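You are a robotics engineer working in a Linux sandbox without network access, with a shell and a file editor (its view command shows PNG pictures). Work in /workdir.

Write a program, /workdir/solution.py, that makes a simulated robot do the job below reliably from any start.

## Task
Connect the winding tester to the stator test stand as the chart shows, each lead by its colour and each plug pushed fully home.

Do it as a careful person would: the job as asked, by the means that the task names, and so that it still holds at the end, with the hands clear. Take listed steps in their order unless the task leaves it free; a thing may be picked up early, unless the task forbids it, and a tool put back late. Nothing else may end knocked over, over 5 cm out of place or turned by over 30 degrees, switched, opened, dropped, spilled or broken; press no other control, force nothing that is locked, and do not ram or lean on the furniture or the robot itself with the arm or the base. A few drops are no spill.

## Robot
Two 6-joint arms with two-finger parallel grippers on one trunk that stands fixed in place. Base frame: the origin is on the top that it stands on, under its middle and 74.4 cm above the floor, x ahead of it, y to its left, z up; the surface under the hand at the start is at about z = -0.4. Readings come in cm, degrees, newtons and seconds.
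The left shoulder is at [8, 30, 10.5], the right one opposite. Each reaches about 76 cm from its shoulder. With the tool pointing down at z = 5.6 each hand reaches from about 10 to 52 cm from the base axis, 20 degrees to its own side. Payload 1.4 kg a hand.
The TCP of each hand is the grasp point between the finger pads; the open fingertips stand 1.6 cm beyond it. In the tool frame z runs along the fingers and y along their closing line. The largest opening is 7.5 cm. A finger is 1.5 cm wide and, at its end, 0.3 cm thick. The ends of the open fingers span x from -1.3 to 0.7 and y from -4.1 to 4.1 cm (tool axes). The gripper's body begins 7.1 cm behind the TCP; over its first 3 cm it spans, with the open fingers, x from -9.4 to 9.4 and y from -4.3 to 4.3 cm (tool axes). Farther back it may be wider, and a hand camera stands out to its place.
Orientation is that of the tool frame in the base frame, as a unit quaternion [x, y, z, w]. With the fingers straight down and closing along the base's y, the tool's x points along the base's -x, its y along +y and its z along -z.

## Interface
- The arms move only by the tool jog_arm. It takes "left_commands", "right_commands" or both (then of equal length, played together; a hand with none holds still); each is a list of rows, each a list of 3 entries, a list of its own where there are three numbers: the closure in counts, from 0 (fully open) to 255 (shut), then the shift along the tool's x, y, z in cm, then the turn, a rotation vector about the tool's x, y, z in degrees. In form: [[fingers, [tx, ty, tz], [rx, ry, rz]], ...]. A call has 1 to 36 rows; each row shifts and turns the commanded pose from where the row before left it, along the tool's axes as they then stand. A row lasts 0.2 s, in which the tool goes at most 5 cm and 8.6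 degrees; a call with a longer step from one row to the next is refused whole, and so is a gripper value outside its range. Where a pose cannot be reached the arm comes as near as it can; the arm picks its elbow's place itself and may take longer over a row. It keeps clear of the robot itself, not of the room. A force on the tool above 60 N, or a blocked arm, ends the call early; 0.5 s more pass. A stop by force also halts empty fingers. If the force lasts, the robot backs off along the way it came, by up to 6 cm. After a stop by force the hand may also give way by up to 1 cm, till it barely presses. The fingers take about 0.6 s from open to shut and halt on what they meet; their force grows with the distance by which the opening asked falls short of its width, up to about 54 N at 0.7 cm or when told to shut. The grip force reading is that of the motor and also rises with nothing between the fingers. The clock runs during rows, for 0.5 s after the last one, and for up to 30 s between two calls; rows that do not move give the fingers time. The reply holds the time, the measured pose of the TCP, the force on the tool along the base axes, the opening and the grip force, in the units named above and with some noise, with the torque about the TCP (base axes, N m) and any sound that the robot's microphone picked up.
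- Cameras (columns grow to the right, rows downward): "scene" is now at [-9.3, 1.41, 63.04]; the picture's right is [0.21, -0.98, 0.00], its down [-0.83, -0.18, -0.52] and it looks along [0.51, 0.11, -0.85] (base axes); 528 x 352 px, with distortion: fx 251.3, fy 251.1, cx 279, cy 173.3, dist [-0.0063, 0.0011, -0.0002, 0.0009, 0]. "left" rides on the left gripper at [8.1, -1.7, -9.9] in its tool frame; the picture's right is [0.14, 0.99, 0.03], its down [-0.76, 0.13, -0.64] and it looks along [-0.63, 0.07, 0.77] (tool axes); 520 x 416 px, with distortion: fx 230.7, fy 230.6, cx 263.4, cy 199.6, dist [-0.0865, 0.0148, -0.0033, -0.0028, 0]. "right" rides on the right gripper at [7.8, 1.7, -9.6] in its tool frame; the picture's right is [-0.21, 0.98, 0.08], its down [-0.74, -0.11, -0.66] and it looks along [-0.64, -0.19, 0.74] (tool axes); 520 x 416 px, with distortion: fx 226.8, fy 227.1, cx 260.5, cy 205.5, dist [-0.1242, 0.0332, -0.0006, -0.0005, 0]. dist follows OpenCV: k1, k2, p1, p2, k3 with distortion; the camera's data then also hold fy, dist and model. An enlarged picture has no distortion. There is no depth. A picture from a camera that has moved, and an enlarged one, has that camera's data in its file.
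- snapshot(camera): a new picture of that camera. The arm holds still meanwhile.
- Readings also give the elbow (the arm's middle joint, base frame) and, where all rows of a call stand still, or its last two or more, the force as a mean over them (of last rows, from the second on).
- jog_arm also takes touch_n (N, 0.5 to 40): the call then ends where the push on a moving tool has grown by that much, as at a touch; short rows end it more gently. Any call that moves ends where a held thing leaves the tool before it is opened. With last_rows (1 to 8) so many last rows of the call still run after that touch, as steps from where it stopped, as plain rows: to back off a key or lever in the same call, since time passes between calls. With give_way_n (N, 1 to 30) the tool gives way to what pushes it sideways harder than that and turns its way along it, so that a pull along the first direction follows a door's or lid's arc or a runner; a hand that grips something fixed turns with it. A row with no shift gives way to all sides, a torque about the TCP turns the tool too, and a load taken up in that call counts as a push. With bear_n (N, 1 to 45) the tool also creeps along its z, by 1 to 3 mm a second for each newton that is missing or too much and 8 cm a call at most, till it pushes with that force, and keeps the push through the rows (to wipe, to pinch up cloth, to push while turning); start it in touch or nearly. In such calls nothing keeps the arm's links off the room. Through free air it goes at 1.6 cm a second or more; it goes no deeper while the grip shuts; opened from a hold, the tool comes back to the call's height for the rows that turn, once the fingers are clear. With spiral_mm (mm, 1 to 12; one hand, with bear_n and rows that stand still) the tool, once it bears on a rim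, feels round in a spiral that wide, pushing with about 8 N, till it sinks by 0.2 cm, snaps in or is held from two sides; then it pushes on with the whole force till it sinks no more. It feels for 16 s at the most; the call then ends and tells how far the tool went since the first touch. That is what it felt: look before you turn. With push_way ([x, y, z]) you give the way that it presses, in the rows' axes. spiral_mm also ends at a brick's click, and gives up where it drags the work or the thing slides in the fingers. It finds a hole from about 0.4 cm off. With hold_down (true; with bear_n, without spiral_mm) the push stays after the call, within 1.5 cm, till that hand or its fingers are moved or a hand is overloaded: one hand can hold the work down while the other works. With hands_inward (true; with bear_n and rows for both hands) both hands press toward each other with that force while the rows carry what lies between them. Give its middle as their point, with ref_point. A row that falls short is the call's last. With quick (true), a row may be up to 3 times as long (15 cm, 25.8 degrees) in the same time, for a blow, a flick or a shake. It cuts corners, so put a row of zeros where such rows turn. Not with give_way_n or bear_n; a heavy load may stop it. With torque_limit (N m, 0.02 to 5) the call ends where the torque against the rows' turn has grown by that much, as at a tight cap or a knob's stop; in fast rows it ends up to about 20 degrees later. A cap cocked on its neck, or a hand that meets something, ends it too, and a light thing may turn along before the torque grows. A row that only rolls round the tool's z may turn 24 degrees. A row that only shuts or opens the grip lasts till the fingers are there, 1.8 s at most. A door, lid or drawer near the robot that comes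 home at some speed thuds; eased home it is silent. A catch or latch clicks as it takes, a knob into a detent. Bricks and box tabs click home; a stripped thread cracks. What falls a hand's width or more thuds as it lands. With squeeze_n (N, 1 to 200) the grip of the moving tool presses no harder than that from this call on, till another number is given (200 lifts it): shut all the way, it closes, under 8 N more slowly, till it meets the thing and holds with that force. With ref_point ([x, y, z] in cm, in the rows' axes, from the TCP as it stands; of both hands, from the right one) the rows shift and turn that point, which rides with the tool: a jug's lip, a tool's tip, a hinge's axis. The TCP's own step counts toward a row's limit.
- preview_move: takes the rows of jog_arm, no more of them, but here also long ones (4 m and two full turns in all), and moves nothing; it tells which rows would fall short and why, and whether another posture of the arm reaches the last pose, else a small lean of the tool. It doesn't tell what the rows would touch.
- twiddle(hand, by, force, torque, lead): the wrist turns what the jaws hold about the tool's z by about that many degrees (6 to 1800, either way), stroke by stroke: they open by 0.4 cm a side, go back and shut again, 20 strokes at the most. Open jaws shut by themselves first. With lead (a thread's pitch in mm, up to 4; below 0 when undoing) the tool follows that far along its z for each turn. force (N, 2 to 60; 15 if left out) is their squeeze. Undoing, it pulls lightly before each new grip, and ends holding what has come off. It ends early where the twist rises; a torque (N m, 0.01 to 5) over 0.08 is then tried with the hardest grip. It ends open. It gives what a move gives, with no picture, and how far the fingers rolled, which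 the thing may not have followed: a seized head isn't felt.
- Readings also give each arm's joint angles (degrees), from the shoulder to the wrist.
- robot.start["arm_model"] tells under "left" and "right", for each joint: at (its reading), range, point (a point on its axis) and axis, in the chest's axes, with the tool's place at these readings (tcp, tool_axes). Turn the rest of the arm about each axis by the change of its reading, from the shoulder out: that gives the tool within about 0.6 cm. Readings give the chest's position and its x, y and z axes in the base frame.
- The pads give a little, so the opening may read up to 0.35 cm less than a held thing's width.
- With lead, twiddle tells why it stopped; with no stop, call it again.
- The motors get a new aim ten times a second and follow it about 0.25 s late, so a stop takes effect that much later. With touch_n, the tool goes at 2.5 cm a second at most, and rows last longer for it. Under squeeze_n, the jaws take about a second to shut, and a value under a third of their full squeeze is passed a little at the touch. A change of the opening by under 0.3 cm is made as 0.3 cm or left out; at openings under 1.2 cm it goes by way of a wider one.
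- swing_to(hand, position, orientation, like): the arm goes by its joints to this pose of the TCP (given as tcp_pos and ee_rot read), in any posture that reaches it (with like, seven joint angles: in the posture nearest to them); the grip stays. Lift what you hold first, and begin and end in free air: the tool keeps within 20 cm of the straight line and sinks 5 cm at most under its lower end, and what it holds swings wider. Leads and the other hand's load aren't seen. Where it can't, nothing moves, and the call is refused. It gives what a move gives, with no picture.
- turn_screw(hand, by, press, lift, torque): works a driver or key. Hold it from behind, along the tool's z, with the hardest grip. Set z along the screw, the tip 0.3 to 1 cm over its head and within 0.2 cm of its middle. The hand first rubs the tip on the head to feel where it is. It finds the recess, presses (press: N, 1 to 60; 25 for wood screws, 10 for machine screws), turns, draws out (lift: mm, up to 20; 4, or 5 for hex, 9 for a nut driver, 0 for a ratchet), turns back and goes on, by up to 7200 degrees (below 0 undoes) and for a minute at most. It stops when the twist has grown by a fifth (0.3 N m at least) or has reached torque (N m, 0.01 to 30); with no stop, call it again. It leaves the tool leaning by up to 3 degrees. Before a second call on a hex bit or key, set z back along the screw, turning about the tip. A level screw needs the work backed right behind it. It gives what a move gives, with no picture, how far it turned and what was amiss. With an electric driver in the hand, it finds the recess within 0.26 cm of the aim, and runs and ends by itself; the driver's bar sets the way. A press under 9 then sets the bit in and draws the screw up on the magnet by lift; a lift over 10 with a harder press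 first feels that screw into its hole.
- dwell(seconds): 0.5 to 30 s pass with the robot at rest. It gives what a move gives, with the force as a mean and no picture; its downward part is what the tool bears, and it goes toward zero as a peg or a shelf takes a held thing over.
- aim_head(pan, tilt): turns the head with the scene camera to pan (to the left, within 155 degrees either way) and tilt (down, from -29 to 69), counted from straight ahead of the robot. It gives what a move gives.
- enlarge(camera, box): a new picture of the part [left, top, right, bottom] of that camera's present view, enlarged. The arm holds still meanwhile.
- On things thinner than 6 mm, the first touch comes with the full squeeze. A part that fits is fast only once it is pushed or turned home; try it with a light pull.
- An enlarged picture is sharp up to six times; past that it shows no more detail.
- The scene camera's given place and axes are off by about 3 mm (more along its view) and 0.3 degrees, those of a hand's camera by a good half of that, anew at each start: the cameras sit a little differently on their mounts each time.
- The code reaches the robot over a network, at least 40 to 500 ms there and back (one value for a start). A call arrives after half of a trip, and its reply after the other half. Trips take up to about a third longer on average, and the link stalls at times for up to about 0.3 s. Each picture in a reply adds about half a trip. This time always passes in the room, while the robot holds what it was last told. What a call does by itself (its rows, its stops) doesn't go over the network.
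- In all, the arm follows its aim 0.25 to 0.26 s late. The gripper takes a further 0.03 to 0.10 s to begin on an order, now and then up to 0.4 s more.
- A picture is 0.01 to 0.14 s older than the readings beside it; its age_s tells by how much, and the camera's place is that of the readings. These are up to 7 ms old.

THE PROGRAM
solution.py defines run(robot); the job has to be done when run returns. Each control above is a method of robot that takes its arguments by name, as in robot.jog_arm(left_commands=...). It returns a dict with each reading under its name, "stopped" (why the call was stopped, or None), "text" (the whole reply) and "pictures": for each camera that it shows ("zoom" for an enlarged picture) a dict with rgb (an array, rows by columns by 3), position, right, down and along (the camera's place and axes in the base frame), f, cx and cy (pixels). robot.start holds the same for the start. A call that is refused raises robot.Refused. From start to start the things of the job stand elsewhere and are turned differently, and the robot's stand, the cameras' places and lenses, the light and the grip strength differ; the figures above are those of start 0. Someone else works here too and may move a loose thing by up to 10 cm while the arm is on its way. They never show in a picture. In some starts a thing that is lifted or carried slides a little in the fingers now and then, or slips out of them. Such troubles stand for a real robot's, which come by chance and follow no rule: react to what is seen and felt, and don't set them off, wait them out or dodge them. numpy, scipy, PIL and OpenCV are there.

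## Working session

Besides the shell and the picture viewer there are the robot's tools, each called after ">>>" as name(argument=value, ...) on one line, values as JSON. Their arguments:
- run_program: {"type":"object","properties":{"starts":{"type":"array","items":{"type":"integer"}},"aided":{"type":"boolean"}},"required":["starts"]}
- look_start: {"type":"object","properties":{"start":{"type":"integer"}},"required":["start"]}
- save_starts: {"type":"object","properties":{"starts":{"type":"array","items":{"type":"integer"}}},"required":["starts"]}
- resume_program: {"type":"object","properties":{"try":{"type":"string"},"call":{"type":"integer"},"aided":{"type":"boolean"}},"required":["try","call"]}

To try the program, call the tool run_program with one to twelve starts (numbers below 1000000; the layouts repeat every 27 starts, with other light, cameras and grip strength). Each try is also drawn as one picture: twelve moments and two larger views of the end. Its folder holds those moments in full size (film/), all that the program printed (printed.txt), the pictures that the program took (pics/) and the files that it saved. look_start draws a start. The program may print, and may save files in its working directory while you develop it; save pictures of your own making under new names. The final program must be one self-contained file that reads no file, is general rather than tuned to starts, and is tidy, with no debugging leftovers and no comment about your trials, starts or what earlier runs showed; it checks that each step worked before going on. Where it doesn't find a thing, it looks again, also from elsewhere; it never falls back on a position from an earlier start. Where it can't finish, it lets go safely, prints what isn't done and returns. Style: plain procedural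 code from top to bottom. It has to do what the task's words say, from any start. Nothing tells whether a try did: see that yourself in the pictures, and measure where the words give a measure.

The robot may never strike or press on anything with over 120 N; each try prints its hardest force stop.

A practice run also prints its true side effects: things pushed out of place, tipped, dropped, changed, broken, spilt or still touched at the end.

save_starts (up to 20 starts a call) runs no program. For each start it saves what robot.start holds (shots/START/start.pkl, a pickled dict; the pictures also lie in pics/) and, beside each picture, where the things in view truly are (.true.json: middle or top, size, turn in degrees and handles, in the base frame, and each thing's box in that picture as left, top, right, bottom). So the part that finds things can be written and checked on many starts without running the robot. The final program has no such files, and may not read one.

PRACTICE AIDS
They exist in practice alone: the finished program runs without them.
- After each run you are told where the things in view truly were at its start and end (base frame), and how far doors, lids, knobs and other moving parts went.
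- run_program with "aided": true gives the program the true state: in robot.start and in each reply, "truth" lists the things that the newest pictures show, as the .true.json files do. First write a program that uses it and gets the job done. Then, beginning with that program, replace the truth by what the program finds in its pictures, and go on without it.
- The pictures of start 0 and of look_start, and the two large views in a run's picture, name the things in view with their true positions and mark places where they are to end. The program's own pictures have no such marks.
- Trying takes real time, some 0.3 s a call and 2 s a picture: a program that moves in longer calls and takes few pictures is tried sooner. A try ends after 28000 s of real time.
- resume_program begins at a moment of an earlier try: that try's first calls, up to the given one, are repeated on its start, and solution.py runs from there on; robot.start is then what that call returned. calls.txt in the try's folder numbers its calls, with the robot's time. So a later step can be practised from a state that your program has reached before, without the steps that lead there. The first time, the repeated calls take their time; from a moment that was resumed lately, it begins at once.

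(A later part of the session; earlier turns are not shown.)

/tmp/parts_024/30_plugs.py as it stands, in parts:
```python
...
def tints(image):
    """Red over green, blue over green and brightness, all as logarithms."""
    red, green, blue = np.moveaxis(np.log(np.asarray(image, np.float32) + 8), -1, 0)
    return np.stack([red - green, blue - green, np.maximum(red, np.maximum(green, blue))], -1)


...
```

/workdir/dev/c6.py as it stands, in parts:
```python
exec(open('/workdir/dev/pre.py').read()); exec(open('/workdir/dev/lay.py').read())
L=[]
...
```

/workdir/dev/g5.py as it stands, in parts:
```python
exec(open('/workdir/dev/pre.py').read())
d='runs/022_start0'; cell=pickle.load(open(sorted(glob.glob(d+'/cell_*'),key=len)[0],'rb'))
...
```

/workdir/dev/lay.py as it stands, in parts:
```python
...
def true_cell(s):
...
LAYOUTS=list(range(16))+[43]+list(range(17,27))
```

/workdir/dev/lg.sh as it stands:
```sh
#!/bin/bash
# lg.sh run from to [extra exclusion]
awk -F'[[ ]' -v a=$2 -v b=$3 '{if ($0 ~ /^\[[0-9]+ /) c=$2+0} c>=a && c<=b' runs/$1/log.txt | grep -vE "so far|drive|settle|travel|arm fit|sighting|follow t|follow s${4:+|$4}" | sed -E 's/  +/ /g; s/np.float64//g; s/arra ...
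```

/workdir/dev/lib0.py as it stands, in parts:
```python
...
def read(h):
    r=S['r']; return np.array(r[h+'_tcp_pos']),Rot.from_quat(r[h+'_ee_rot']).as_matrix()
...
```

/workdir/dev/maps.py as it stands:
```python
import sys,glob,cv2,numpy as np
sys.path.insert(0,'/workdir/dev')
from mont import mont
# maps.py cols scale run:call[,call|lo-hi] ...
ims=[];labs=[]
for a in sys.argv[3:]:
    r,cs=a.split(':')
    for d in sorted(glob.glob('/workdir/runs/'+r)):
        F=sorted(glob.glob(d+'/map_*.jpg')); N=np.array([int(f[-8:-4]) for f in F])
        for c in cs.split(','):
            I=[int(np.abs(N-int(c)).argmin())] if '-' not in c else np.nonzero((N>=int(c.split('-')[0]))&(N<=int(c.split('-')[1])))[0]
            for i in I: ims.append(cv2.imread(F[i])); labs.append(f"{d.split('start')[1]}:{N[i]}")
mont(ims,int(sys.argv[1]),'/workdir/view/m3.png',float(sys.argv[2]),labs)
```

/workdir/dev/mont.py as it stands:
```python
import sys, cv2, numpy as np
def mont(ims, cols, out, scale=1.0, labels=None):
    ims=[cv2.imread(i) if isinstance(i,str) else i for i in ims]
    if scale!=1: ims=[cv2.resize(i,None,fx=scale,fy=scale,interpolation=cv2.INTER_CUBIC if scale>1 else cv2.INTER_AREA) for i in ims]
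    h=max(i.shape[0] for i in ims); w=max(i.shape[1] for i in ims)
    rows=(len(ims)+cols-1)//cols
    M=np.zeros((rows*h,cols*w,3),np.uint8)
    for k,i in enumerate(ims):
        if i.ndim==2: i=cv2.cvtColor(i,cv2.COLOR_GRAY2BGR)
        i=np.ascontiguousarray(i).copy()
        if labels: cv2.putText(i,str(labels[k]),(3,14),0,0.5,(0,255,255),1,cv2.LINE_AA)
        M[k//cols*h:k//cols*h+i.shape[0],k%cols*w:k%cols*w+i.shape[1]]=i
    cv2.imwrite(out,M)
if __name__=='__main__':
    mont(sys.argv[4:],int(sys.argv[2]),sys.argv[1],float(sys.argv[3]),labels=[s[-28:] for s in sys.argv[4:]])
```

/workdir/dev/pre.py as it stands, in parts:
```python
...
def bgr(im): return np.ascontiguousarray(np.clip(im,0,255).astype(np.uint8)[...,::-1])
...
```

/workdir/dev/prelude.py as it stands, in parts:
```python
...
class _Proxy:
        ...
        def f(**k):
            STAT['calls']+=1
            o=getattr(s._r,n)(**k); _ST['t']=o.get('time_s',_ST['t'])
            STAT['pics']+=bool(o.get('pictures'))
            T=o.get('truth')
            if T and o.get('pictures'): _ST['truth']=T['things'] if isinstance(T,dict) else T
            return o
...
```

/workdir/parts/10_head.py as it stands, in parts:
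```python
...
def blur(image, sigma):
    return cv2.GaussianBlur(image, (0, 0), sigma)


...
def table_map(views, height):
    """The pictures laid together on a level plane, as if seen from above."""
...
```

```bash
cd /workdir && cp -r parts /tmp/parts_025 && python3 dev/sum.py 025; cat dev/prelude.py
```

```text
## 1 [10/10 s:0.0,0.0,-0 t:1.2,3.0,-7] | 55 FREE green left <71:braced True> | 105 FREE green right <121:braced True> | 198 blu>s rrdi s10 | 253 blu>t rrfw <264:slip -3.90> <291:not held> SETB | 307 blu>t rrfw <318:slip -2.10> <346:not held> SETB | 364 blu>t rrfw <375:slip -2.30> <399:not held> SETB | 415 TUG blue left 31. 12. 1. <425:tugged 0.18> | 440 red>t lldi <475:slid 6 0.40> hold@6 s6 | 503 red>s rrfw s10 | 575 gre>t rrdi hold@6 s10 | 645 gre>s lldi TF1.80@656 SETB | 673 gre>s llfw <706:not held> SETB | 724 gre>s lldi <735:slip 3.60> s10 | 783 bla>s rrfw <834:NO PANEL {'cal>  FALSE last@None(None) SETB(l2f1) | 847 AGAIN black stand <863:NO PANEL {'cal> | 878 bla>t rrdi hold@6 s16 | 965 yel>s rrfw s8 | 1036 yel>t llfl <1056:laid> | 1071 yel>t lldi hold@6 s8 | 1136 blu>t rrfw <1147:slip 2.60> <1154:SNAG [ 3 -2 0 -2 -7 -0.]> SETB | 1171 blu>t rrfw <1182:slip -3.30> hold@6 s12 f3 END 1276 1831s
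## 2 [3/10 t:0.0,0.0,-0 s:2.5,-0.9,15] | 55 FREE green left <69:braced True> | 145 blu>s rrfw <196:slid 6 0.40> hold@6 <211:slid 12 0.60>  FALSE last@12(1.15) SETB(l3f1) | 227 AGAIN blue stand <243:slid 6 0.50> hold@6 <256:slid 10 0.30>  FALSE last@10(1.06) SETB | 272 AGAIN blue stand <287:slid 6 0.40> hold@6 <300:slid 10 0.30>  FALSE last@10(1.05) SETB | 316 TUG blue left 42. 12. 1. <324:tugged 0.21> | 339 bla>t lldi s24 | 411 bla>s rrfl <435:laid> | 450 bla>s rrfw TF0.00@473 SETB | 486 bla>s rrdi <523:slid 6 0.60> hold@6 <534:slid 8 0.40>  FALSE last@8(1.14) SETB(l4f1) | 550 AGAIN black stand hold@6 s20 | 610 red>t lldi <653:slipped 16>  FALSE last@16(1.33) SETB(l1f1) | 666 AGAIN red tester s22 | 714 red>s lldi SETB(l25f10) | 870 red>s lldi <887:not held> SETB | 901 TUG red right 34. -11. 1. <911:tugged 0.23> | 926 yel>s rrfw <960:not held> SETB END 975 1722s
## 3 [9/10 t:0.0,-0.0,0 s:-0.2,0.7,-2] | 55 FREE blue right <71:braced True> | 105 FREE blue left <121:braced True> <126:SNAG [-2 -3 2 20 5 -0.]> | 149 FREE blue left <165:braced True> | 240 gre>t rrdi s16 | 308 gre>s rrfw <315:slip -2.30> <340:not held> SETB | 361 gre>s rrfw TF1.75@371 SETB | 390 gre>s rrfw <420:not held> SETB | 434 TUG green right 30. -18. 1. <444:tugged 0.22> | 459 blu>t rrdi s8 | 516 blu>s rrdi s8 | 574 red>s rrdi s8 | 628 red>t llfw s8 | 697 yel>t llfl <715:laid> | 735 yel>t llfw s6 | 799 yel>s rrfw s10 | 867 bla>t rrdi s8 | 936 bla>s rrfw s8 | 1009 gre>s rrfw <1019:slip 3.00> <1025:SNAG [-1 -2 1 9 -0 -2.]> SETB | 1047 gre>s rrfw <1057:slip 2.00> <1063:SNAG [-1 -1 1 8 2 -2.]> SETB | 1085 gre>s lrfw TFunseen@1087 SETB | 1096 TUG green left 30. 53. 1. <1101:tugged 0.00> | 1119 gre>s lrfw TFunseen@1121 SETB | 1137 gre>s lrfw TFunseen@1139 SETB | 1155 gre>s lrfw TFunseen@1157 SETB | 1166 TUG green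 left 29. 53. 1. <1171:tugged 0.00> END 1182 1484s
## 4 [10/10 s:0.0,-0.0,0 t:0.1,0.2,1] | 55 FREE green left <71:braced True> | 148 blu>t rrfw SETB | 182 blu>t rrfw <217:not held> SETB | 236 blu>t rrdi s20 | 299 blu>s rrfw <331:not held> SETB | 345 TUG blue right 31. -25. 1. <355:tugged 0.20> | 370 gre>t rrdi <426:slid 20 0.40> hold@20 s16 | 454 gre>s rrfw TF0.00@465 SETB | 479 gre>s rrfw s20 | 555 red>s rrdi s12 | 617 red>t llfw hold@18 s22 | 716 yel>s rrdi s20 | 785 yel>t llfl <804:laid> | 819 yel>t llfw s18 | 897 bla>s rrdi s20 | 964 bla>t rrdi hold@18 s22 <1043:seek blue> | 1056 blu>s rrfl TF1.97@1067 SETB <1080:seek blue> <1089:seek blue> <1098:seek blue> <1107:seek blue> <1116:no way blue 0> | 1116 TUG blue right 32. -17. 1. <1124:tugged 0.22> SETB | 1138 blu>s rrfw <1149:slip -5.70> <1155:SNAG [-1 -0 1 6 3 1.]> SETB | 1171 TUG blue left 26. -11. 1. <1181:tugged 0.20> | 1194 blu>s rrfw <1203:slip 4.00> <1210:SNAG [ 1 -1 1 6 -2 0.]> SETB | 1227 blu>s rrfw <1236:slip 3.20> s18 END 1307 2119s
## 5 [9/10 t:0.0,0.0,0 s:-0.0,0.0,-0] | 62 blu>t llfw s6 | 128 blu>s rrfl <151:laid> | 166 blu>s rrfw s6 | 245 gre>t lldi s16 | 310 gre>s llfw s6 | 385 bla>t lldi s6 | 431 bla>s rrfw s6 | 500 red>s lldi s10 | 559 red>t llfw SETB(l25f10) | 700 red>t lldi <733:beside 4> SETB(l4f1) | 759 red>t llfw TF1.82@770 SETB | 782 TUG red left 37. 30. 1. <792:tugged 0.24> | 807 yel>t llfw s6 | 877 yel>s rrfl <898:laid> | 913 yel>s rrfw <945:not held> SETB | 962 yel>s rrfw TF0.00@973 SETB | 987 yel>s rrfw s10 | 1065 red>t llfw TF0.12@1076 SETB <1091:seek red> <1105:seek red> <1119:seek red> <1131:seek red> <1144:no way red 0> | 1144 TUG red left 35. 25. 1. <1154:tugged 0.24> SETB | 1167 red>t llfw <1177:slip -5.70> <1183:SNAG [-0 -2 0 7 -1 -1.]> SETB | 1199 TUG red left 29. 22. 1. <1209:tugged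 0.19> | 1223 red>t llfw TF1.78@1234 SETB END 1246 1487s
## 7 [10/10 t:0.0,0.0,-0 s:0.1,-0.0,0] | 64 blu>t llfw TF0.13@88 SETB | 104 gre>t llfw <141:not held> SETB | 159 gre>t llfw <192:not held> SETB | 210 gre>t llfw s16 | 299 gre>s llfw SETB | 330 TUG green right 31. -20. 1. <339:tugged 0.20> | 354 blu>t lldi s20 | 420 blu>s rrfw <462:not held> SETB | 478 blu>s rrfw s26 | 562 red>t lldi s24 | 636 red>s llfw s16 | 713 yel>s lldi s18 | 782 yel>t lldi s20 | 855 bla>t lldi s14 | 915 bla>s rrfw s18 | 993 gre>s llfw SETB | 1026 gre>s llfw TF0.00@1053 SETB | 1067 gre>s llfw <1106:not held> SETB | 1121 TUG green left 27. -7. 1. <1131:tugged 0.22> | 1144 gre>s lldi s18 END 1205 1583s


import pickle as _pk, time as _tm, traceback as _tb
np.set_printoptions(precision=2,suppress=True,linewidth=250)
STAT={'calls':0,'pics':0}; _KEPT=[]; _ST={'t':0.0,'truth':{}}
def _fmt(a): return f'{a:.2f}' if isinstance(a,(float,np.floating)) else str(a)
def note(*a):
    _ST['f'].write(f"[{STAT['calls']} {_ST['t']:.0f}s] "+' '.join(_fmt(x) for x in a)+'\n'); _ST['f'].flush()
def _slim(x):
    if isinstance(x,dict): return {k:_slim(v) for k,v in x.items() if k!='image'}
    return x
def keep(kind,**k): _KEPT.append(dict(_slim(k),kind=kind,call=STAT['calls']))
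class _Proxy:
    def __init__(s,r): s._r=r; s.start=r.start; s.Refused=r.Refused
    def __getattr__(s,n):
        def f(**k):
            STAT['calls']+=1
            o=getattr(s._r,n)(**k); _ST['t']=o.get('time_s',_ST['t'])
            STAT['pics']+=bool(o.get('pictures'))
            T=o.get('truth')
            if T and o.get('pictures'): _ST['truth']=T['things'] if isinstance(T,dict) else T
            return o
        return f

_run=run
def run(robot):
    _ST['f']=open('log.txt','w'); t=_tm.time()
    try: _run(_Proxy(robot))
    except Exception: note(_tb.format_exc()); print(_tb.format_exc()[-600:])
    note('END real',_tm.time()-t,'cpu',_tm.process_time())
    _pk.dump(_KEPT,open('kept.pkl','wb'))
MAXR=[99]
def checkpoint(cell):
    STAT['round']=STAT.get('round',0)+1
    note('#### ROUND',STAT['round'],{k:d['plugged'] for k,d in cell['devices'].items()})
    _pk.dump({k:v for k,v in cell.items() if k not in('robot','maps')},open(f"cell_{STAT['calls']}.pkl",'wb'))
    return STAT['round']>MAXR[0]
def keep_map(image): cv2.imwrite(f"map_{STAT['calls']:04d}.jpg",image[...,::-1].astype(np.uint8))
def amend(**k): _KEPT[-1].update(k)
ONLY=[]; FIRST=[]
```

```bash
cd /workdir && ls runs/025_start7 | head -40; cat dev/pre.py dev/lay.py; nproc
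```

```text
calls.txt
cell_100.pkl
cell_1024.pkl
cell_1065.pkl
cell_1142.pkl
cell_1205.pkl
cell_155.pkl
cell_206.pkl
cell_297.pkl
cell_350.pkl
cell_418.pkl
cell_476.pkl
cell_558.pkl
cell_60.pkl
cell_634.pkl
cell_709.pkl
cell_780.pkl
cell_851.pkl
cell_913.pkl
cell_991.pkl
film
film.png
kept.pkl
log.txt
map_0052.jpg
map_0060.jpg
map_0100.jpg
map_0155.jpg
map_0206.jpg
map_0297.jpg
map_0330.jpg
map_0350.jpg
map_0418.jpg
map_0476.jpg
map_0558.jpg
map_0634.jpg
map_0709.jpg
map_0780.jpg
map_0851.jpg
map_0913.jpg
import pickle,sys,json,os,glob,time
sys.path.insert(0,'/workdir/dev')
import numpy as np, cv2
from mont import mont
np.set_printoptions(precision=2,suppress=True,linewidth=200)
STAT={}; VERB=[True]; KEPT=[]
def note(*a):
    if VERB[0]: print(*a)
def keep(kind,**k): KEPT.append(dict(k,kind=kind))
for f in sorted(glob.glob('/workdir/parts/*.py')): exec(compile(open(f).read(),f,'exec'))
def bgr(im): return np.ascontiguousarray(np.clip(im,0,255).astype(np.uint8)[...,::-1])
def draw_fit(k,size=240,span=3.2,gain=1.0):
    v=k['view']; c=project(v,k['pose'][0]); per=v['f'][0]/((k['pose'][0]-v['pose'][0])@v['pose'][1][:,2]); z=size/(2*span*per)
    M=np.array([[z,0,size/2-z*c[0]],[0,z,size/2-z*c[1]]])
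    im=bgr(255*(np.clip(cv2.warpAffine(v['image'],M,(size,size),flags=cv2.INTER_CUBIC),0,255)/255)**gain); T=lambda p:tuple(((np.asarray(p)*z+M[:,2])*16).round().astype(int).tolist())
    pts,_=outline(v,k['pose'],plug_cloud(k['scale']))
    for p in project(v,place(k['pose'],pts)): cv2.circle(im,T(p),8,(255,255,255),-1,cv2.LINE_AA,4)
    for p,w in zip(k['edges'],k['weight']):
        if w>.3: cv2.circle(im,T(p),8,(255,0,255),-1,cv2.LINE_AA,4)
    cv2.circle(im,T(project(v,place(k['pose'],[(PLUG_HALF[0]+PIN_LENGTH)*k['scale'],0,0]))),32,(255,255,0),1,cv2.LINE_AA,4)
    return im
def load_run(d):
    K=pickle.load(open(d+'/kept.pkl','rb'))
    return K
def pic_file(d,i):
    return sorted([f for f in glob.glob(d+'/pics/*.png') if not os.path.basename(f).startswith('000_')],key=lambda f:int(os.path.basename(f).split('_')[0]))[i-1]
def with_image(d,v):
    if 'image' not in v: v['image']=cv2.imread(pic_file(d,v['id']))[...,::-1].astype(np.float32)
    return v
def keep_map(image): pass
def checkpoint(cell): pass
def amend(**k): KEPT[-1].update(k)
def true_things(s):
    out={}
    for c in ('scene','left','right'):
        for t in json.load(open(f'/workdir/shots/{s}/pics/000_{c}.true.json'))['things']:
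            out[(t['name'],tuple(t['centre']))]=t
    return list(out.values())
def true_cell(s):
    st=pickle.load(open(f'/workdir/shots/{s}/start.pkl','rb')); T=true_things(s)
    cell={'reply':st,'devices':{},'snaps':0,'lenses':{c:as_view(p) for c,p in st['pictures'].items()}}
    for h in HANDS: cell[h]=new_arm(st,h)
    cell['table']=min(t['foot_top_z'][0] for t in T if t['name'].endswith('plug'))
    for t in T:
        k={'winding tester':'tester','stator test stand':'stand'}.get(t['name'])
        if k:
            sc=max(t['size'][:2])/24; yaw=t['yaw']+90; c=np.array(t['centre'])-turn([0,0,yaw])[:,0]*6.5*sc
            cell['scale']=sc; cell['devices'][k]=dict(kind=k,scale=sc,plugged={},pose=panel_pose(cell,c[0],c[1],yaw,sc),hand='left' if k=='tester' else 'right',sockets=dict(zip(COLOURS,range(5) if k=='tester' else (1,2,3,4,0))),tilt=t.get('tilt'))
    return cell,T
LAYOUTS=list(range(16))+[43]+list(range(17,27))
2
```

```bash
cd /workdir && ls runs/025_start2/film runs/025_start2/pics | head -40; python3 /tmp/t5.py 2>&1 | head -20
```

```text
runs/025_start2/film:
00_0s.png
01_41s.png
02_109s.png
03_164s.png
04_251s.png
05_387s.png
06_598s.png
07_739s.png
08_916s.png
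09_1136s.png
10_1475s.png
11_1727s.png

runs/025_start2/pics:
000_left.json
000_left.png
000_right.json
000_right.png
000_scene.json
000_scene.png
010_scene.json
010_scene.png
011_zoom.json
011_zoom.png
012_zoom.json
012_zoom.png
013_zoom.json
013_zoom.png
014_zoom.json
014_zoom.png
015_zoom.json
015_zoom.png
016_zoom.json
016_zoom.png
017_zoom.json
017_zoom.png
018_zoom.json
018_zoom.png
021_scene.json
0 s0l 13 64°23N | s2r 0 blocked | s4r 8 35°16N
1 t0l 9 59°26N | t2r 21 64°21N | t4l 27 59°27N
2 s0l 12 56°22N | s2l 21 56°22N | s4r 10 46°17N
3 s0r 0 blocked | s2r 0 blocked | s4r 0 blocked
4 s0r 0 blocked | s2r 0 blocked | s4r 0 blocked
5 t0l 7 45°22N(30,74,25) | t2l 12 45°22N(30,74,25) | t4l 24 59°24N(30,74,50) | s0l 11 60°20N(60,56,25) | s2l 20 60°20N(60,56,25) | s4r 10 46°17N(20,56,-25)
6 s0r 0 blocked | s2r 0 blocked | s4r 0 blocked
7 t0l 8 57°24N | t2l 14 57°24N | t4l 27 85°27N
8 s0l 12 65°21N | s2r 0 blocked | s4r 7 26°15N
9 t0l 5 30°18N | t2r 21 70°21N | t4r 19 56°19N
10 s0l 13 79°22N | s2l 22 79°22N | s4r 9 42°16N | t0l 6 47°17N | t2r 15 40°27N | t4l 19 46°20N
11 t0l 6 45°20N | t2l 11 45°20N | t4l 22 49°22N | s0r 13 82°23N | s2r 22 82°23N | s4r 13 82°23N
12 s0r 0 none | s2r 0 none | s4r 0 none
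13 s0l 12 66°21N | s2l 20 66°21N | s4r 8 33°15N
```

```bash
cd /workdir && python3 - <<'E'
import cv2,numpy as np
a=[cv2.imread(f'runs/025_start2/pics/{n}') for n in ('017_zoom.png','018_zoom.png')]
b=[cv2.imread(f'runs/025_start2/film/{n}') for n in ('05_387s.png','11_1727s.png')]
print([x.shape for x in a+b])
r=lambda x:cv2.resize(x,(760,int(760*x.shape[0]/x.shape[1])))
cv2.imwrite('view/m2.png',np.vstack([np.hstack([r(x) for x in a]),np.hstack([r(x) for x in b])]))
E
```

```text
[(354, 528, 3), (354, 528, 3), (400, 640, 3), (400, 640, 3)]
```

View /workdir/view/m2.png

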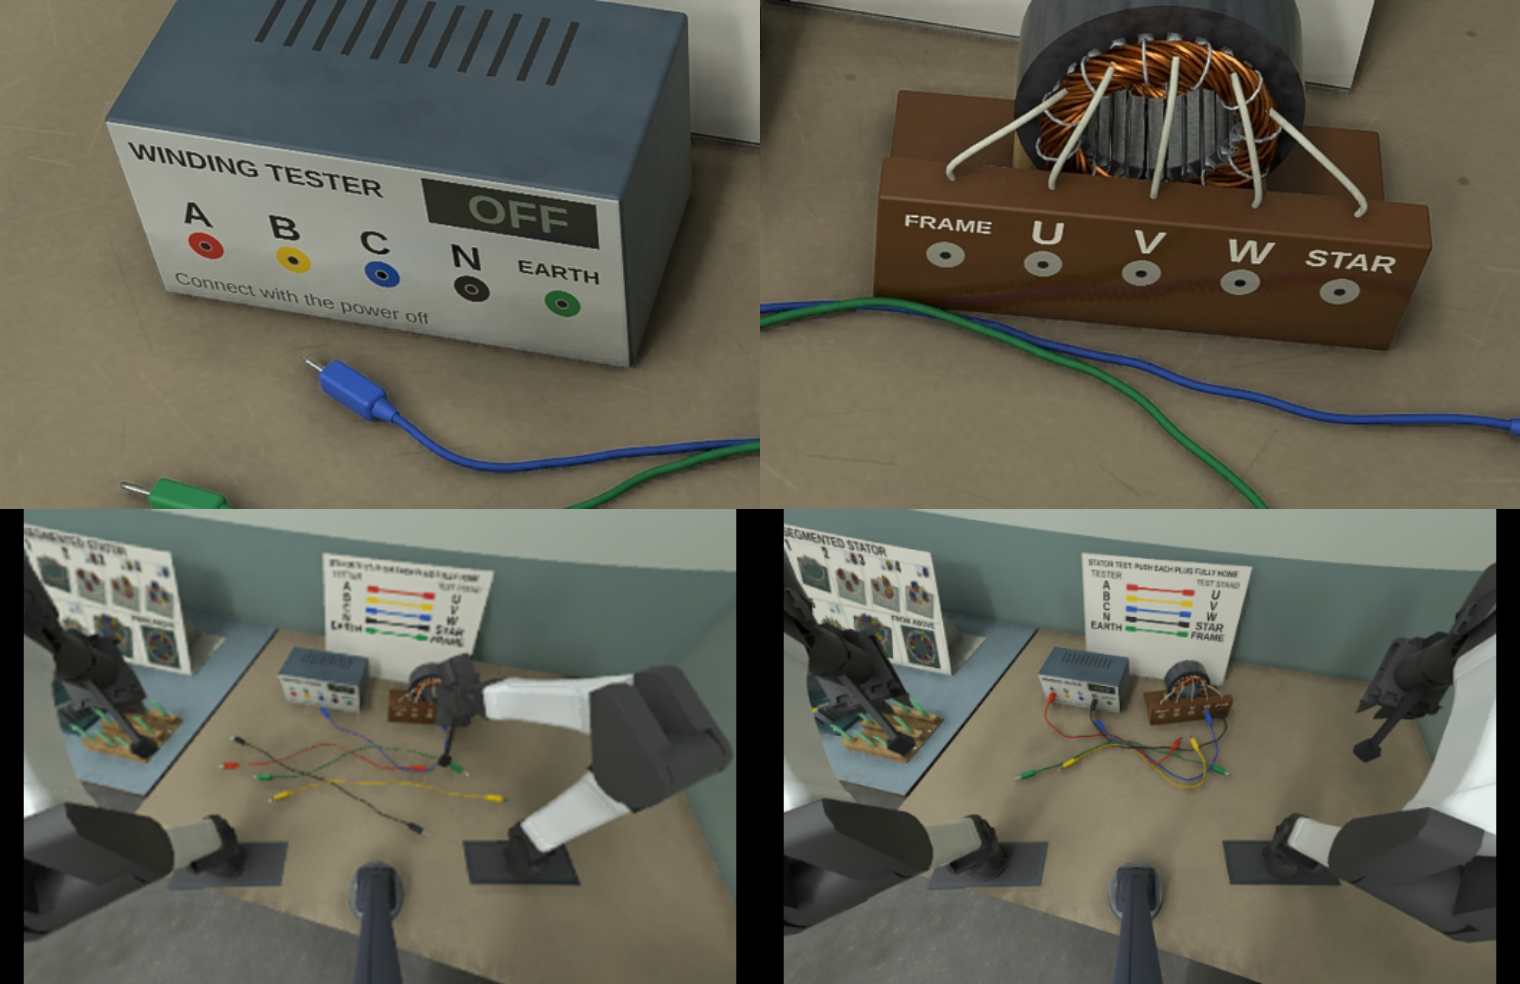

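```bash
cd /workdir && cat dev/slide.py; python3 dev/slide.py 022 023 025 | cut -c1-400; bash dev/lg.sh 025_start2 185 215 "candidate|seat"; bash dev/lg.sh 025_start2 560 600 "candidate|seat"
```

```text
import sys,glob,re,collections,numpy as np
for d in sorted(sum((glob.glob(f'/workdir/runs/{r}_start*') for r in sys.argv[1:]),[]),key=lambda d:(int(d.split('start')[1]),d)):
    R=collections.defaultdict(list); cur=None
    for l in open(d+'/log.txt'):
        m=re.match(r'\[(\d+) (\d+)s\] (.*)',l)
        if not m: continue
        w=re.sub(r'[][(),]|array',' ',m[3]).split()
        if not w: continue
        if w[0]=='==': cur=None; held=''
        elif w[0]=='touch': cur=None; held='H'
        elif w[0]=='PUSH' and len(w)>9:
            if cur is None: cur=[held+w[1][:3],0,0]; R[w[2]].append(cur)
            cur[1]=w[3]; cur[2]+=float(w[7])
    for k,v in R.items(): print(d[-11:].replace('start',''),k[0],' '.join(f'{a}{b}:{c:.1f}' for a,b,c in v))
/023_0 t gre16:0.1 blu6:-0.0 red8:-0.0 bla8:0.0 yel10:0.0
/023_0 s gre18:0.4 blu10:0.1 red6:0.1 bla18:0.2 yel6:-0.0
/023_1 s blu10:0.0
/025_1 s blu10:0.1 red10:0.0 gre10:0.2 bla6:0.1 yel8:0.0
/025_1 t red6:0.5 Hred6:0.1 gre6:0.0 Hgre10:0.2 bla6:-0.0 Hbla16:0.3 yel6:0.0 Hyel8:0.1 blu6:0.0 Hblu12:0.3
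/025_2 s blu6:0.4 Hblu12:0.9 blu6:0.8 Hblu10:0.5 blu6:0.6 Hblu10:0.4 bla6:1.0 Hbla8:0.5 bla6:0.1 Hbla20:0.2
/025_2 t bla24:0.2 red16:0.1 red22:0.2
/023_3 s blu24:0.2 Hblu28:0.5 gre8:0.1 red8:0.1 bla8:-0.1 yel24:0.4 Hyel28:0.4
/023_3 t gre16:0.0 red8:-0.0 bla6:-0.0 yel6:0.0
/025_3 t gre16:0.1 blu8:0.1 red8:-0.0 yel6:-0.0 bla8:0.1
/025_3 s blu8:0.0 red8:0.0 yel10:0.1 bla8:0.0
/025_4 t blu20:0.3 gre20:0.6 Hgre16:0.2 red18:0.1 Hred22:0.2 yel18:0.2 bla18:0.3 Hbla22:0.4
/025_4 s gre20:0.3 red12:0.0 yel20:0.1 bla20:0.1 blu18:0.0
/025_5 t blu6:-0.0 gre16:0.1 bla6:0.0 red4:-0.0 yel6:-0.0
/025_5 s blu6:0.0 gre6:0.0 bla6:0.0 red10:0.1 yel10:0.1
/023_6 s blu16:0.1 red18:0.5 Hred20:0.8 red16:0.8 Hred16:0.2 gre14:0.6 Hgre14:0.2 bla12:0.4 Hbla14:0.2
/023_6 t blu24:0.4 red22:0.2 gre22:0.3 bla24:0.4 Hbla18:2.2 bla6:0.4 Hbla12:0.9
/025_7 t gre16:0.1 blu20:0.2 red24:0.2 yel20:0.2 bla14:0.1
/025_7 s blu26:0.3 red16:0.2 yel18:0.3 bla18:0.2 gre18:0.1
023_11 t gre4:-0.0 red6:-0.0 blu6:-0.0 bla6:0.1 yel6:-0.1
023_11 s gre4:0.1 blu4:-0.0 bla6:0.1 yel4:-0.0
[185 285s] line [-0.21 -0.31 -0.24]
[187 289s] line [0.12 0.1 0.12]
[189 292s] line [0.09 0.05 0.09]
[191 295s] FED blue stand wanted [-0.85 0. 0.1 ] tip [ 0.31 -0. 0.02] next 2.50 0.00
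[194 300s] PUSH blue stand 4 [ 0.43 -0.01 -0. ] [ 0.05 -0.11 -0.22] [-0.5 -0.1 0.5]
[196 305s] PUSH blue stand 6 [ 0.5 -0.02 -0. ] [ 0.38 -0.15 1.08] [-0.5 -0.4 -1. ]
[196 305s] !! slid 6 0.40
[197 307s] hold left 1.19 apart 3.56 clear 1.65 [39. 43. 61. 15. 66. 18.]
[199 316s] touch [ 0.02 -0.32 0.21] [ 50.96 -14.25 14.36] [ 0.47 7.94 5.78 20. 3.06 -1.97]
[200 320s] press [-0.57 -0.48 -1.01] [1.4, -1.0, 16.1]
[203 325s] PUSH blue stand 4 [ 0.52 -0.02 -0.01] [ 0.06 -0.07 -0.04] [-0.5 0.4 0.5]
[205 330s] PUSH blue stand 6 [ 0.54 -0.01 -0.01] [ 0.02 -0.02 -0.06] [-0.4 0.1 0.5]
[207 334s] PUSH blue stand 8 [ 1.04 -0.02 -0. ] [ 0.02 -0.04 -0.11] [-0.4 -0.5 0. ]
[209 339s] PUSH blue stand 10 [ 1.12 -0.02 -0.01] [ 0.2 -0.09 0.57] [-0.5 0.2 -0.4]
[211 343s] PUSH blue stand 12 [ 1.15 -0.04 0. ] [ 0.6 -0.16 1.85] [-0.2 -0.8 -1.9]
[211 343s] !! slid 12 0.60
[212 346s] after [ 0.02 -0.39 -0.8 ]
[215 356s] PLUGGED blue stand False
[564 990s] PUSH black stand 4 [ 1.02 0.02 -0.01] [0.06 0.02 0.22] [0.2 0.1 0.2]
[566 994s] PUSH black stand 6 [ 1.04 0.03 -0.02] [-0. -0.02 -0.01] [0.2 0.1 0.4]
[567 996s] hold left 1.22 apart 4.05 clear 1.25 [ 41. 44. 57. 25. 64. -78.]
[569 1006s] touch [ 0.08 -0.42 0.26] [ 53.8 -13.62 14.32] [ 0.53 7.52 5.48 20. 0.72 3.72]
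[570 1010s] press [-0.53 -0.7 -0.73] [0.7, 0.2, 13.6]
[573 1015s] PUSH black stand 4 [ 1.06 0.05 -0.02] [ 0.07 -0.01 0.1 ] [ 0.4 -0.1 0.3]
[575 1020s] PUSH black stand 6 [ 1.08 0.05 -0.02] [ 0.02 -0.04 -0.05] [ 0.3 -0.1 0.5]
[577 1024s] PUSH black stand 8 [ 1.09 0.05 -0.03] [ 0.03 -0.05 -0.05] [0.3 0.2 0.5]
[579 1029s] PUSH black stand 10 [ 1.11 0.06 -0.03] [0.02 0.02 0.05] [0.3 0.1 0.6]
[581 1033s] PUSH black stand 12 [ 1.12 0.06 -0.04] [ 0. -0.04 -0.1 ] [0.3 0.1 0.6]
[583 1038s] PUSH black stand 14 [ 1.14 0.06 -0.04] [ 0.02 -0.01 0.06] [0.5 0. 0.3]
[585 1042s] PUSH black stand 16 [ 1.17 0.06 -0.04] [ 0.03 -0.02 -0.06] [0.4 0. 0.4]
[587 1047s] PUSH black stand 18 [ 1.41 0.05 -0.03] [ 0.04 -0.03 -0.06] [ 0.4 -0.4 0.4]
[588 1052s] SAYS heard: snap
[589 1052s] PUSH black stand 20 [ 1.61 0.06 -0.03] [ 0.02 -0.03 -0.19] [ 0.4 -0.5 0.5]
[589 1052s] SNAP black stand 20
[591 1059s] after [-0.54 -0.7 -0.74]
[594 1070s] PLUGGED black stand True
```

```bash
cd /workdir && ls runs/025_start3/map_1*; grep candidate runs/025_start3/log.txt | tail -22 | cut -c1-100; python3 dev/maps.py 2 0.7 025_start3:$(ls runs/025_start3/map_10* | sed 's/.*map_//; s/.jpg//' | sed -n '1p;3p' | paste -sd,)
```

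```text
runs/025_start3/map_1002.jpg
runs/025_start3/map_1040.jpg
runs/025_start3/map_1078.jpg
runs/025_start3/map_1096.jpg
runs/025_start3/map_1112.jpg
runs/025_start3/map_1130.jpg
runs/025_start3/map_1148.jpg
runs/025_start3/map_1166.jpg
runs/025_start3/map_1182.jpg
[1081 1389s] candidate green [30.29 48.06  0.14] -130.00 0.97 0.29
[1082 1389s] candidate green [25.41 49.92  0.13] 54.98 0.91 0.07
[1083 1389s] candidate green [ 31.33 -21.24   0.13] -27.16 0.90 0.48
[1084 1389s] candidate green [23.93 47.94  0.13] -126.10 0.86 0.27
[1113 1424s] candidate green [31.65 49.72  0.13] 49.90 1.05 0.34
[1114 1424s] candidate green [ 29.74 -20.61   0.13] 160.58 1.01 0.20
[1115 1424s] candidate green [29.7  47.31  0.13] -128.89 0.99 0.32
[1116 1424s] candidate green [25.36 49.89  0.13] 56.05 0.92 0.08
[1117 1424s] candidate green [ 31.32 -21.24   0.13] -27.03 0.90 0.48
[1118 1424s] candidate green [23.86 47.86  0.13] -124.70 0.86 0.29
[1131 1436s] candidate green [31.71 49.8   0.13] 49.95 1.04 0.35
[1132 1436s] candidate green [ 29.68 -20.59   0.13] 158.30 1.01 0.21
[1133 1436s] candidate green [29.97 47.62  0.13] -128.11 0.98 0.24
[1134 1436s] candidate green [25.48 50.03  0.13] 54.20 0.91 0.08
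[1135 1436s] candidate green [ 31.33 -21.24   0.13] -27.09 0.90 0.49
[1136 1436s] candidate green [23.91 47.95  0.13] -124.52 0.84 0.24
[1149 1448s] candidate green [31.58 49.64  0.13] 49.94 1.07 0.34
[1150 1448s] candidate green [ 29.73 -20.61   0.13] 160.18 1.01 0.19
[1151 1448s] candidate green [30.09 47.76  0.13] -126.67 0.98 0.24
[1152 1448s] candidate green [25.34 50.15  0.13] 58.66 0.91 0.03
[1153 1448s] candidate green [ 31.33 -21.24   0.13] -27.15 0.90 0.49
[1154 1448s] candidate green [23.99 48.06  0.13] -124.42 0.86 0.24
```

View /workdir/view/m3.png

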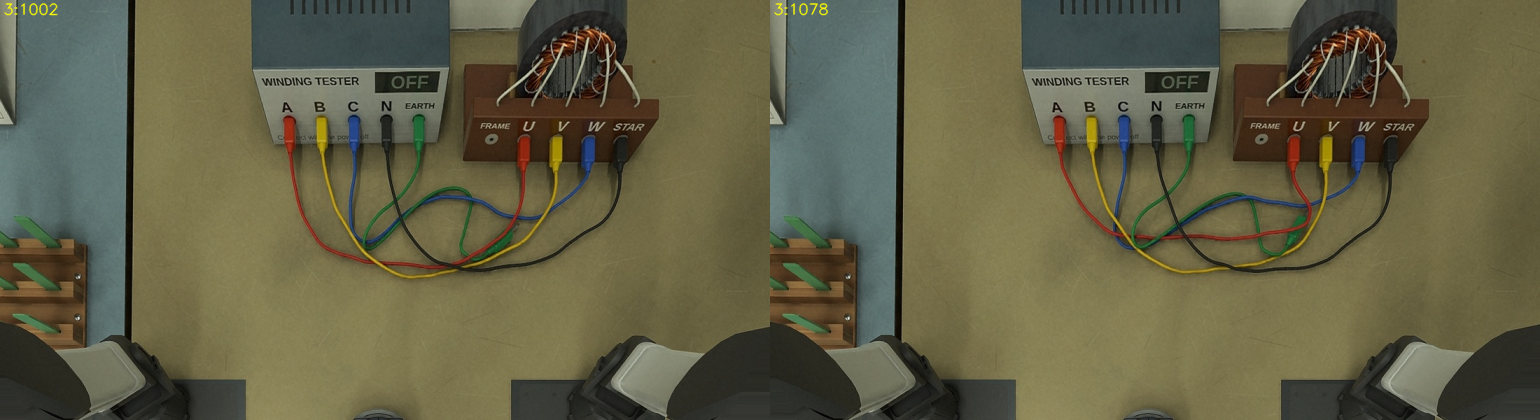

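```bash
cd /workdir && cat > /tmp/t6.py <<'E'
exec(open('/workdir/dev/pre.py').read()); exec(open('/workdir/dev/lay.py').read()); VERB[0]=False
def bench_top(image, seen):
    tint = tints(image)
    alike = seen & (np.abs(tint - np.median(tint[seen], axis=0)) < [0.12, 0.2, 0.45]).all(-1)
    patches, _ = ndimage.label(ndimage.binary_opening(alike, np.ones((7, 7))))
    largest = patches == np.bincount(patches.ravel(), (patches > 0).ravel()).argmax()
    return cv2.fillConvexPoly(np.zeros(seen.shape, np.uint8), cv2.convexHull(cv2.findNonZero(largest.astype(np.uint8))), 1) > 0
ims=[]; seenS=set()
for d in sorted(glob.glob('runs/0*_start*'))[::-1]:
    s=int(d.split('start')[1]); f=sorted(glob.glob(d+'/map_*.jpg'))
    if s in seenS or not f: continue
    im=cv2.imread(f[0])[...,::-1].astype(np.float32)
    if im.shape[:2]!=(600,1100): continue
    seenS.add(s)
    m=bench_top(blur(im,1.0),np.ones(im.shape[:2],bool)); im[~m]*=[1.3,.6,.6]; o=cv2.resize(bgr(im),(385,210)); cv2.putText(o,str(s),(3,15),0,.5,(0,255,255)); ims.append(o)
for s in LAYOUTS:
    cell,T=true_cell(s)
    P=np.array([t['centre'] for t in T if t['name'].endswith('plug')]); print(s,P[:,1].min().round(),P[:,1].max().round(),end=' | ')
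    if s in seenS: continue
    im,seen=table_map([cell['lenses']['scene']],0.1)
    m=bench_top(blur(im,1.0),seen); im[~m]*=[1.3,.6,.6]; o=cv2.resize(bgr(im),(385,210)); cv2.putText(o,str(s),(3,15),0,.5,(0,255,255)); ims.append(o)
while len(ims)%4: ims.append(ims[0]*0)
cv2.imwrite('view/m3.png',np.vstack([np.hstack(ims[i:i+4]) for i in range(0,len(ims),4)]))
E
python3 /tmp/t6.py
```

```text
0 -31.0 35.0 | 1 -33.0 33.0 | 2 -33.0 37.0 | 3 -44.0 23.0 | 4 -43.0 28.0 | 5 -19.0 41.0 | 6 -41.0 20.0 | 7 -26.0 38.0 | 8 -32.0 26.0 | 9 -38.0 30.0 | 10 -34.0 30.0 | 11 -22.0 40.0 | 12 -43.0 28.0 | 13 -26.0 37.0 | 14 -41.0 22.0 | 15 -40.0 29.0 | 43 -39.0 24.0 | 17 -42.0 26.0 | 18 -34.0 27.0 | 19 -32.0 25.0 | 20 -35.0 31.0 | 21 -26.0 35.0 | 22 -40.0 30.0 | 23 -41.0 29.0 | 24 -41.0 31.0 | 25 -44.0 25.0 | 26 -32.0 35.0 | 
```

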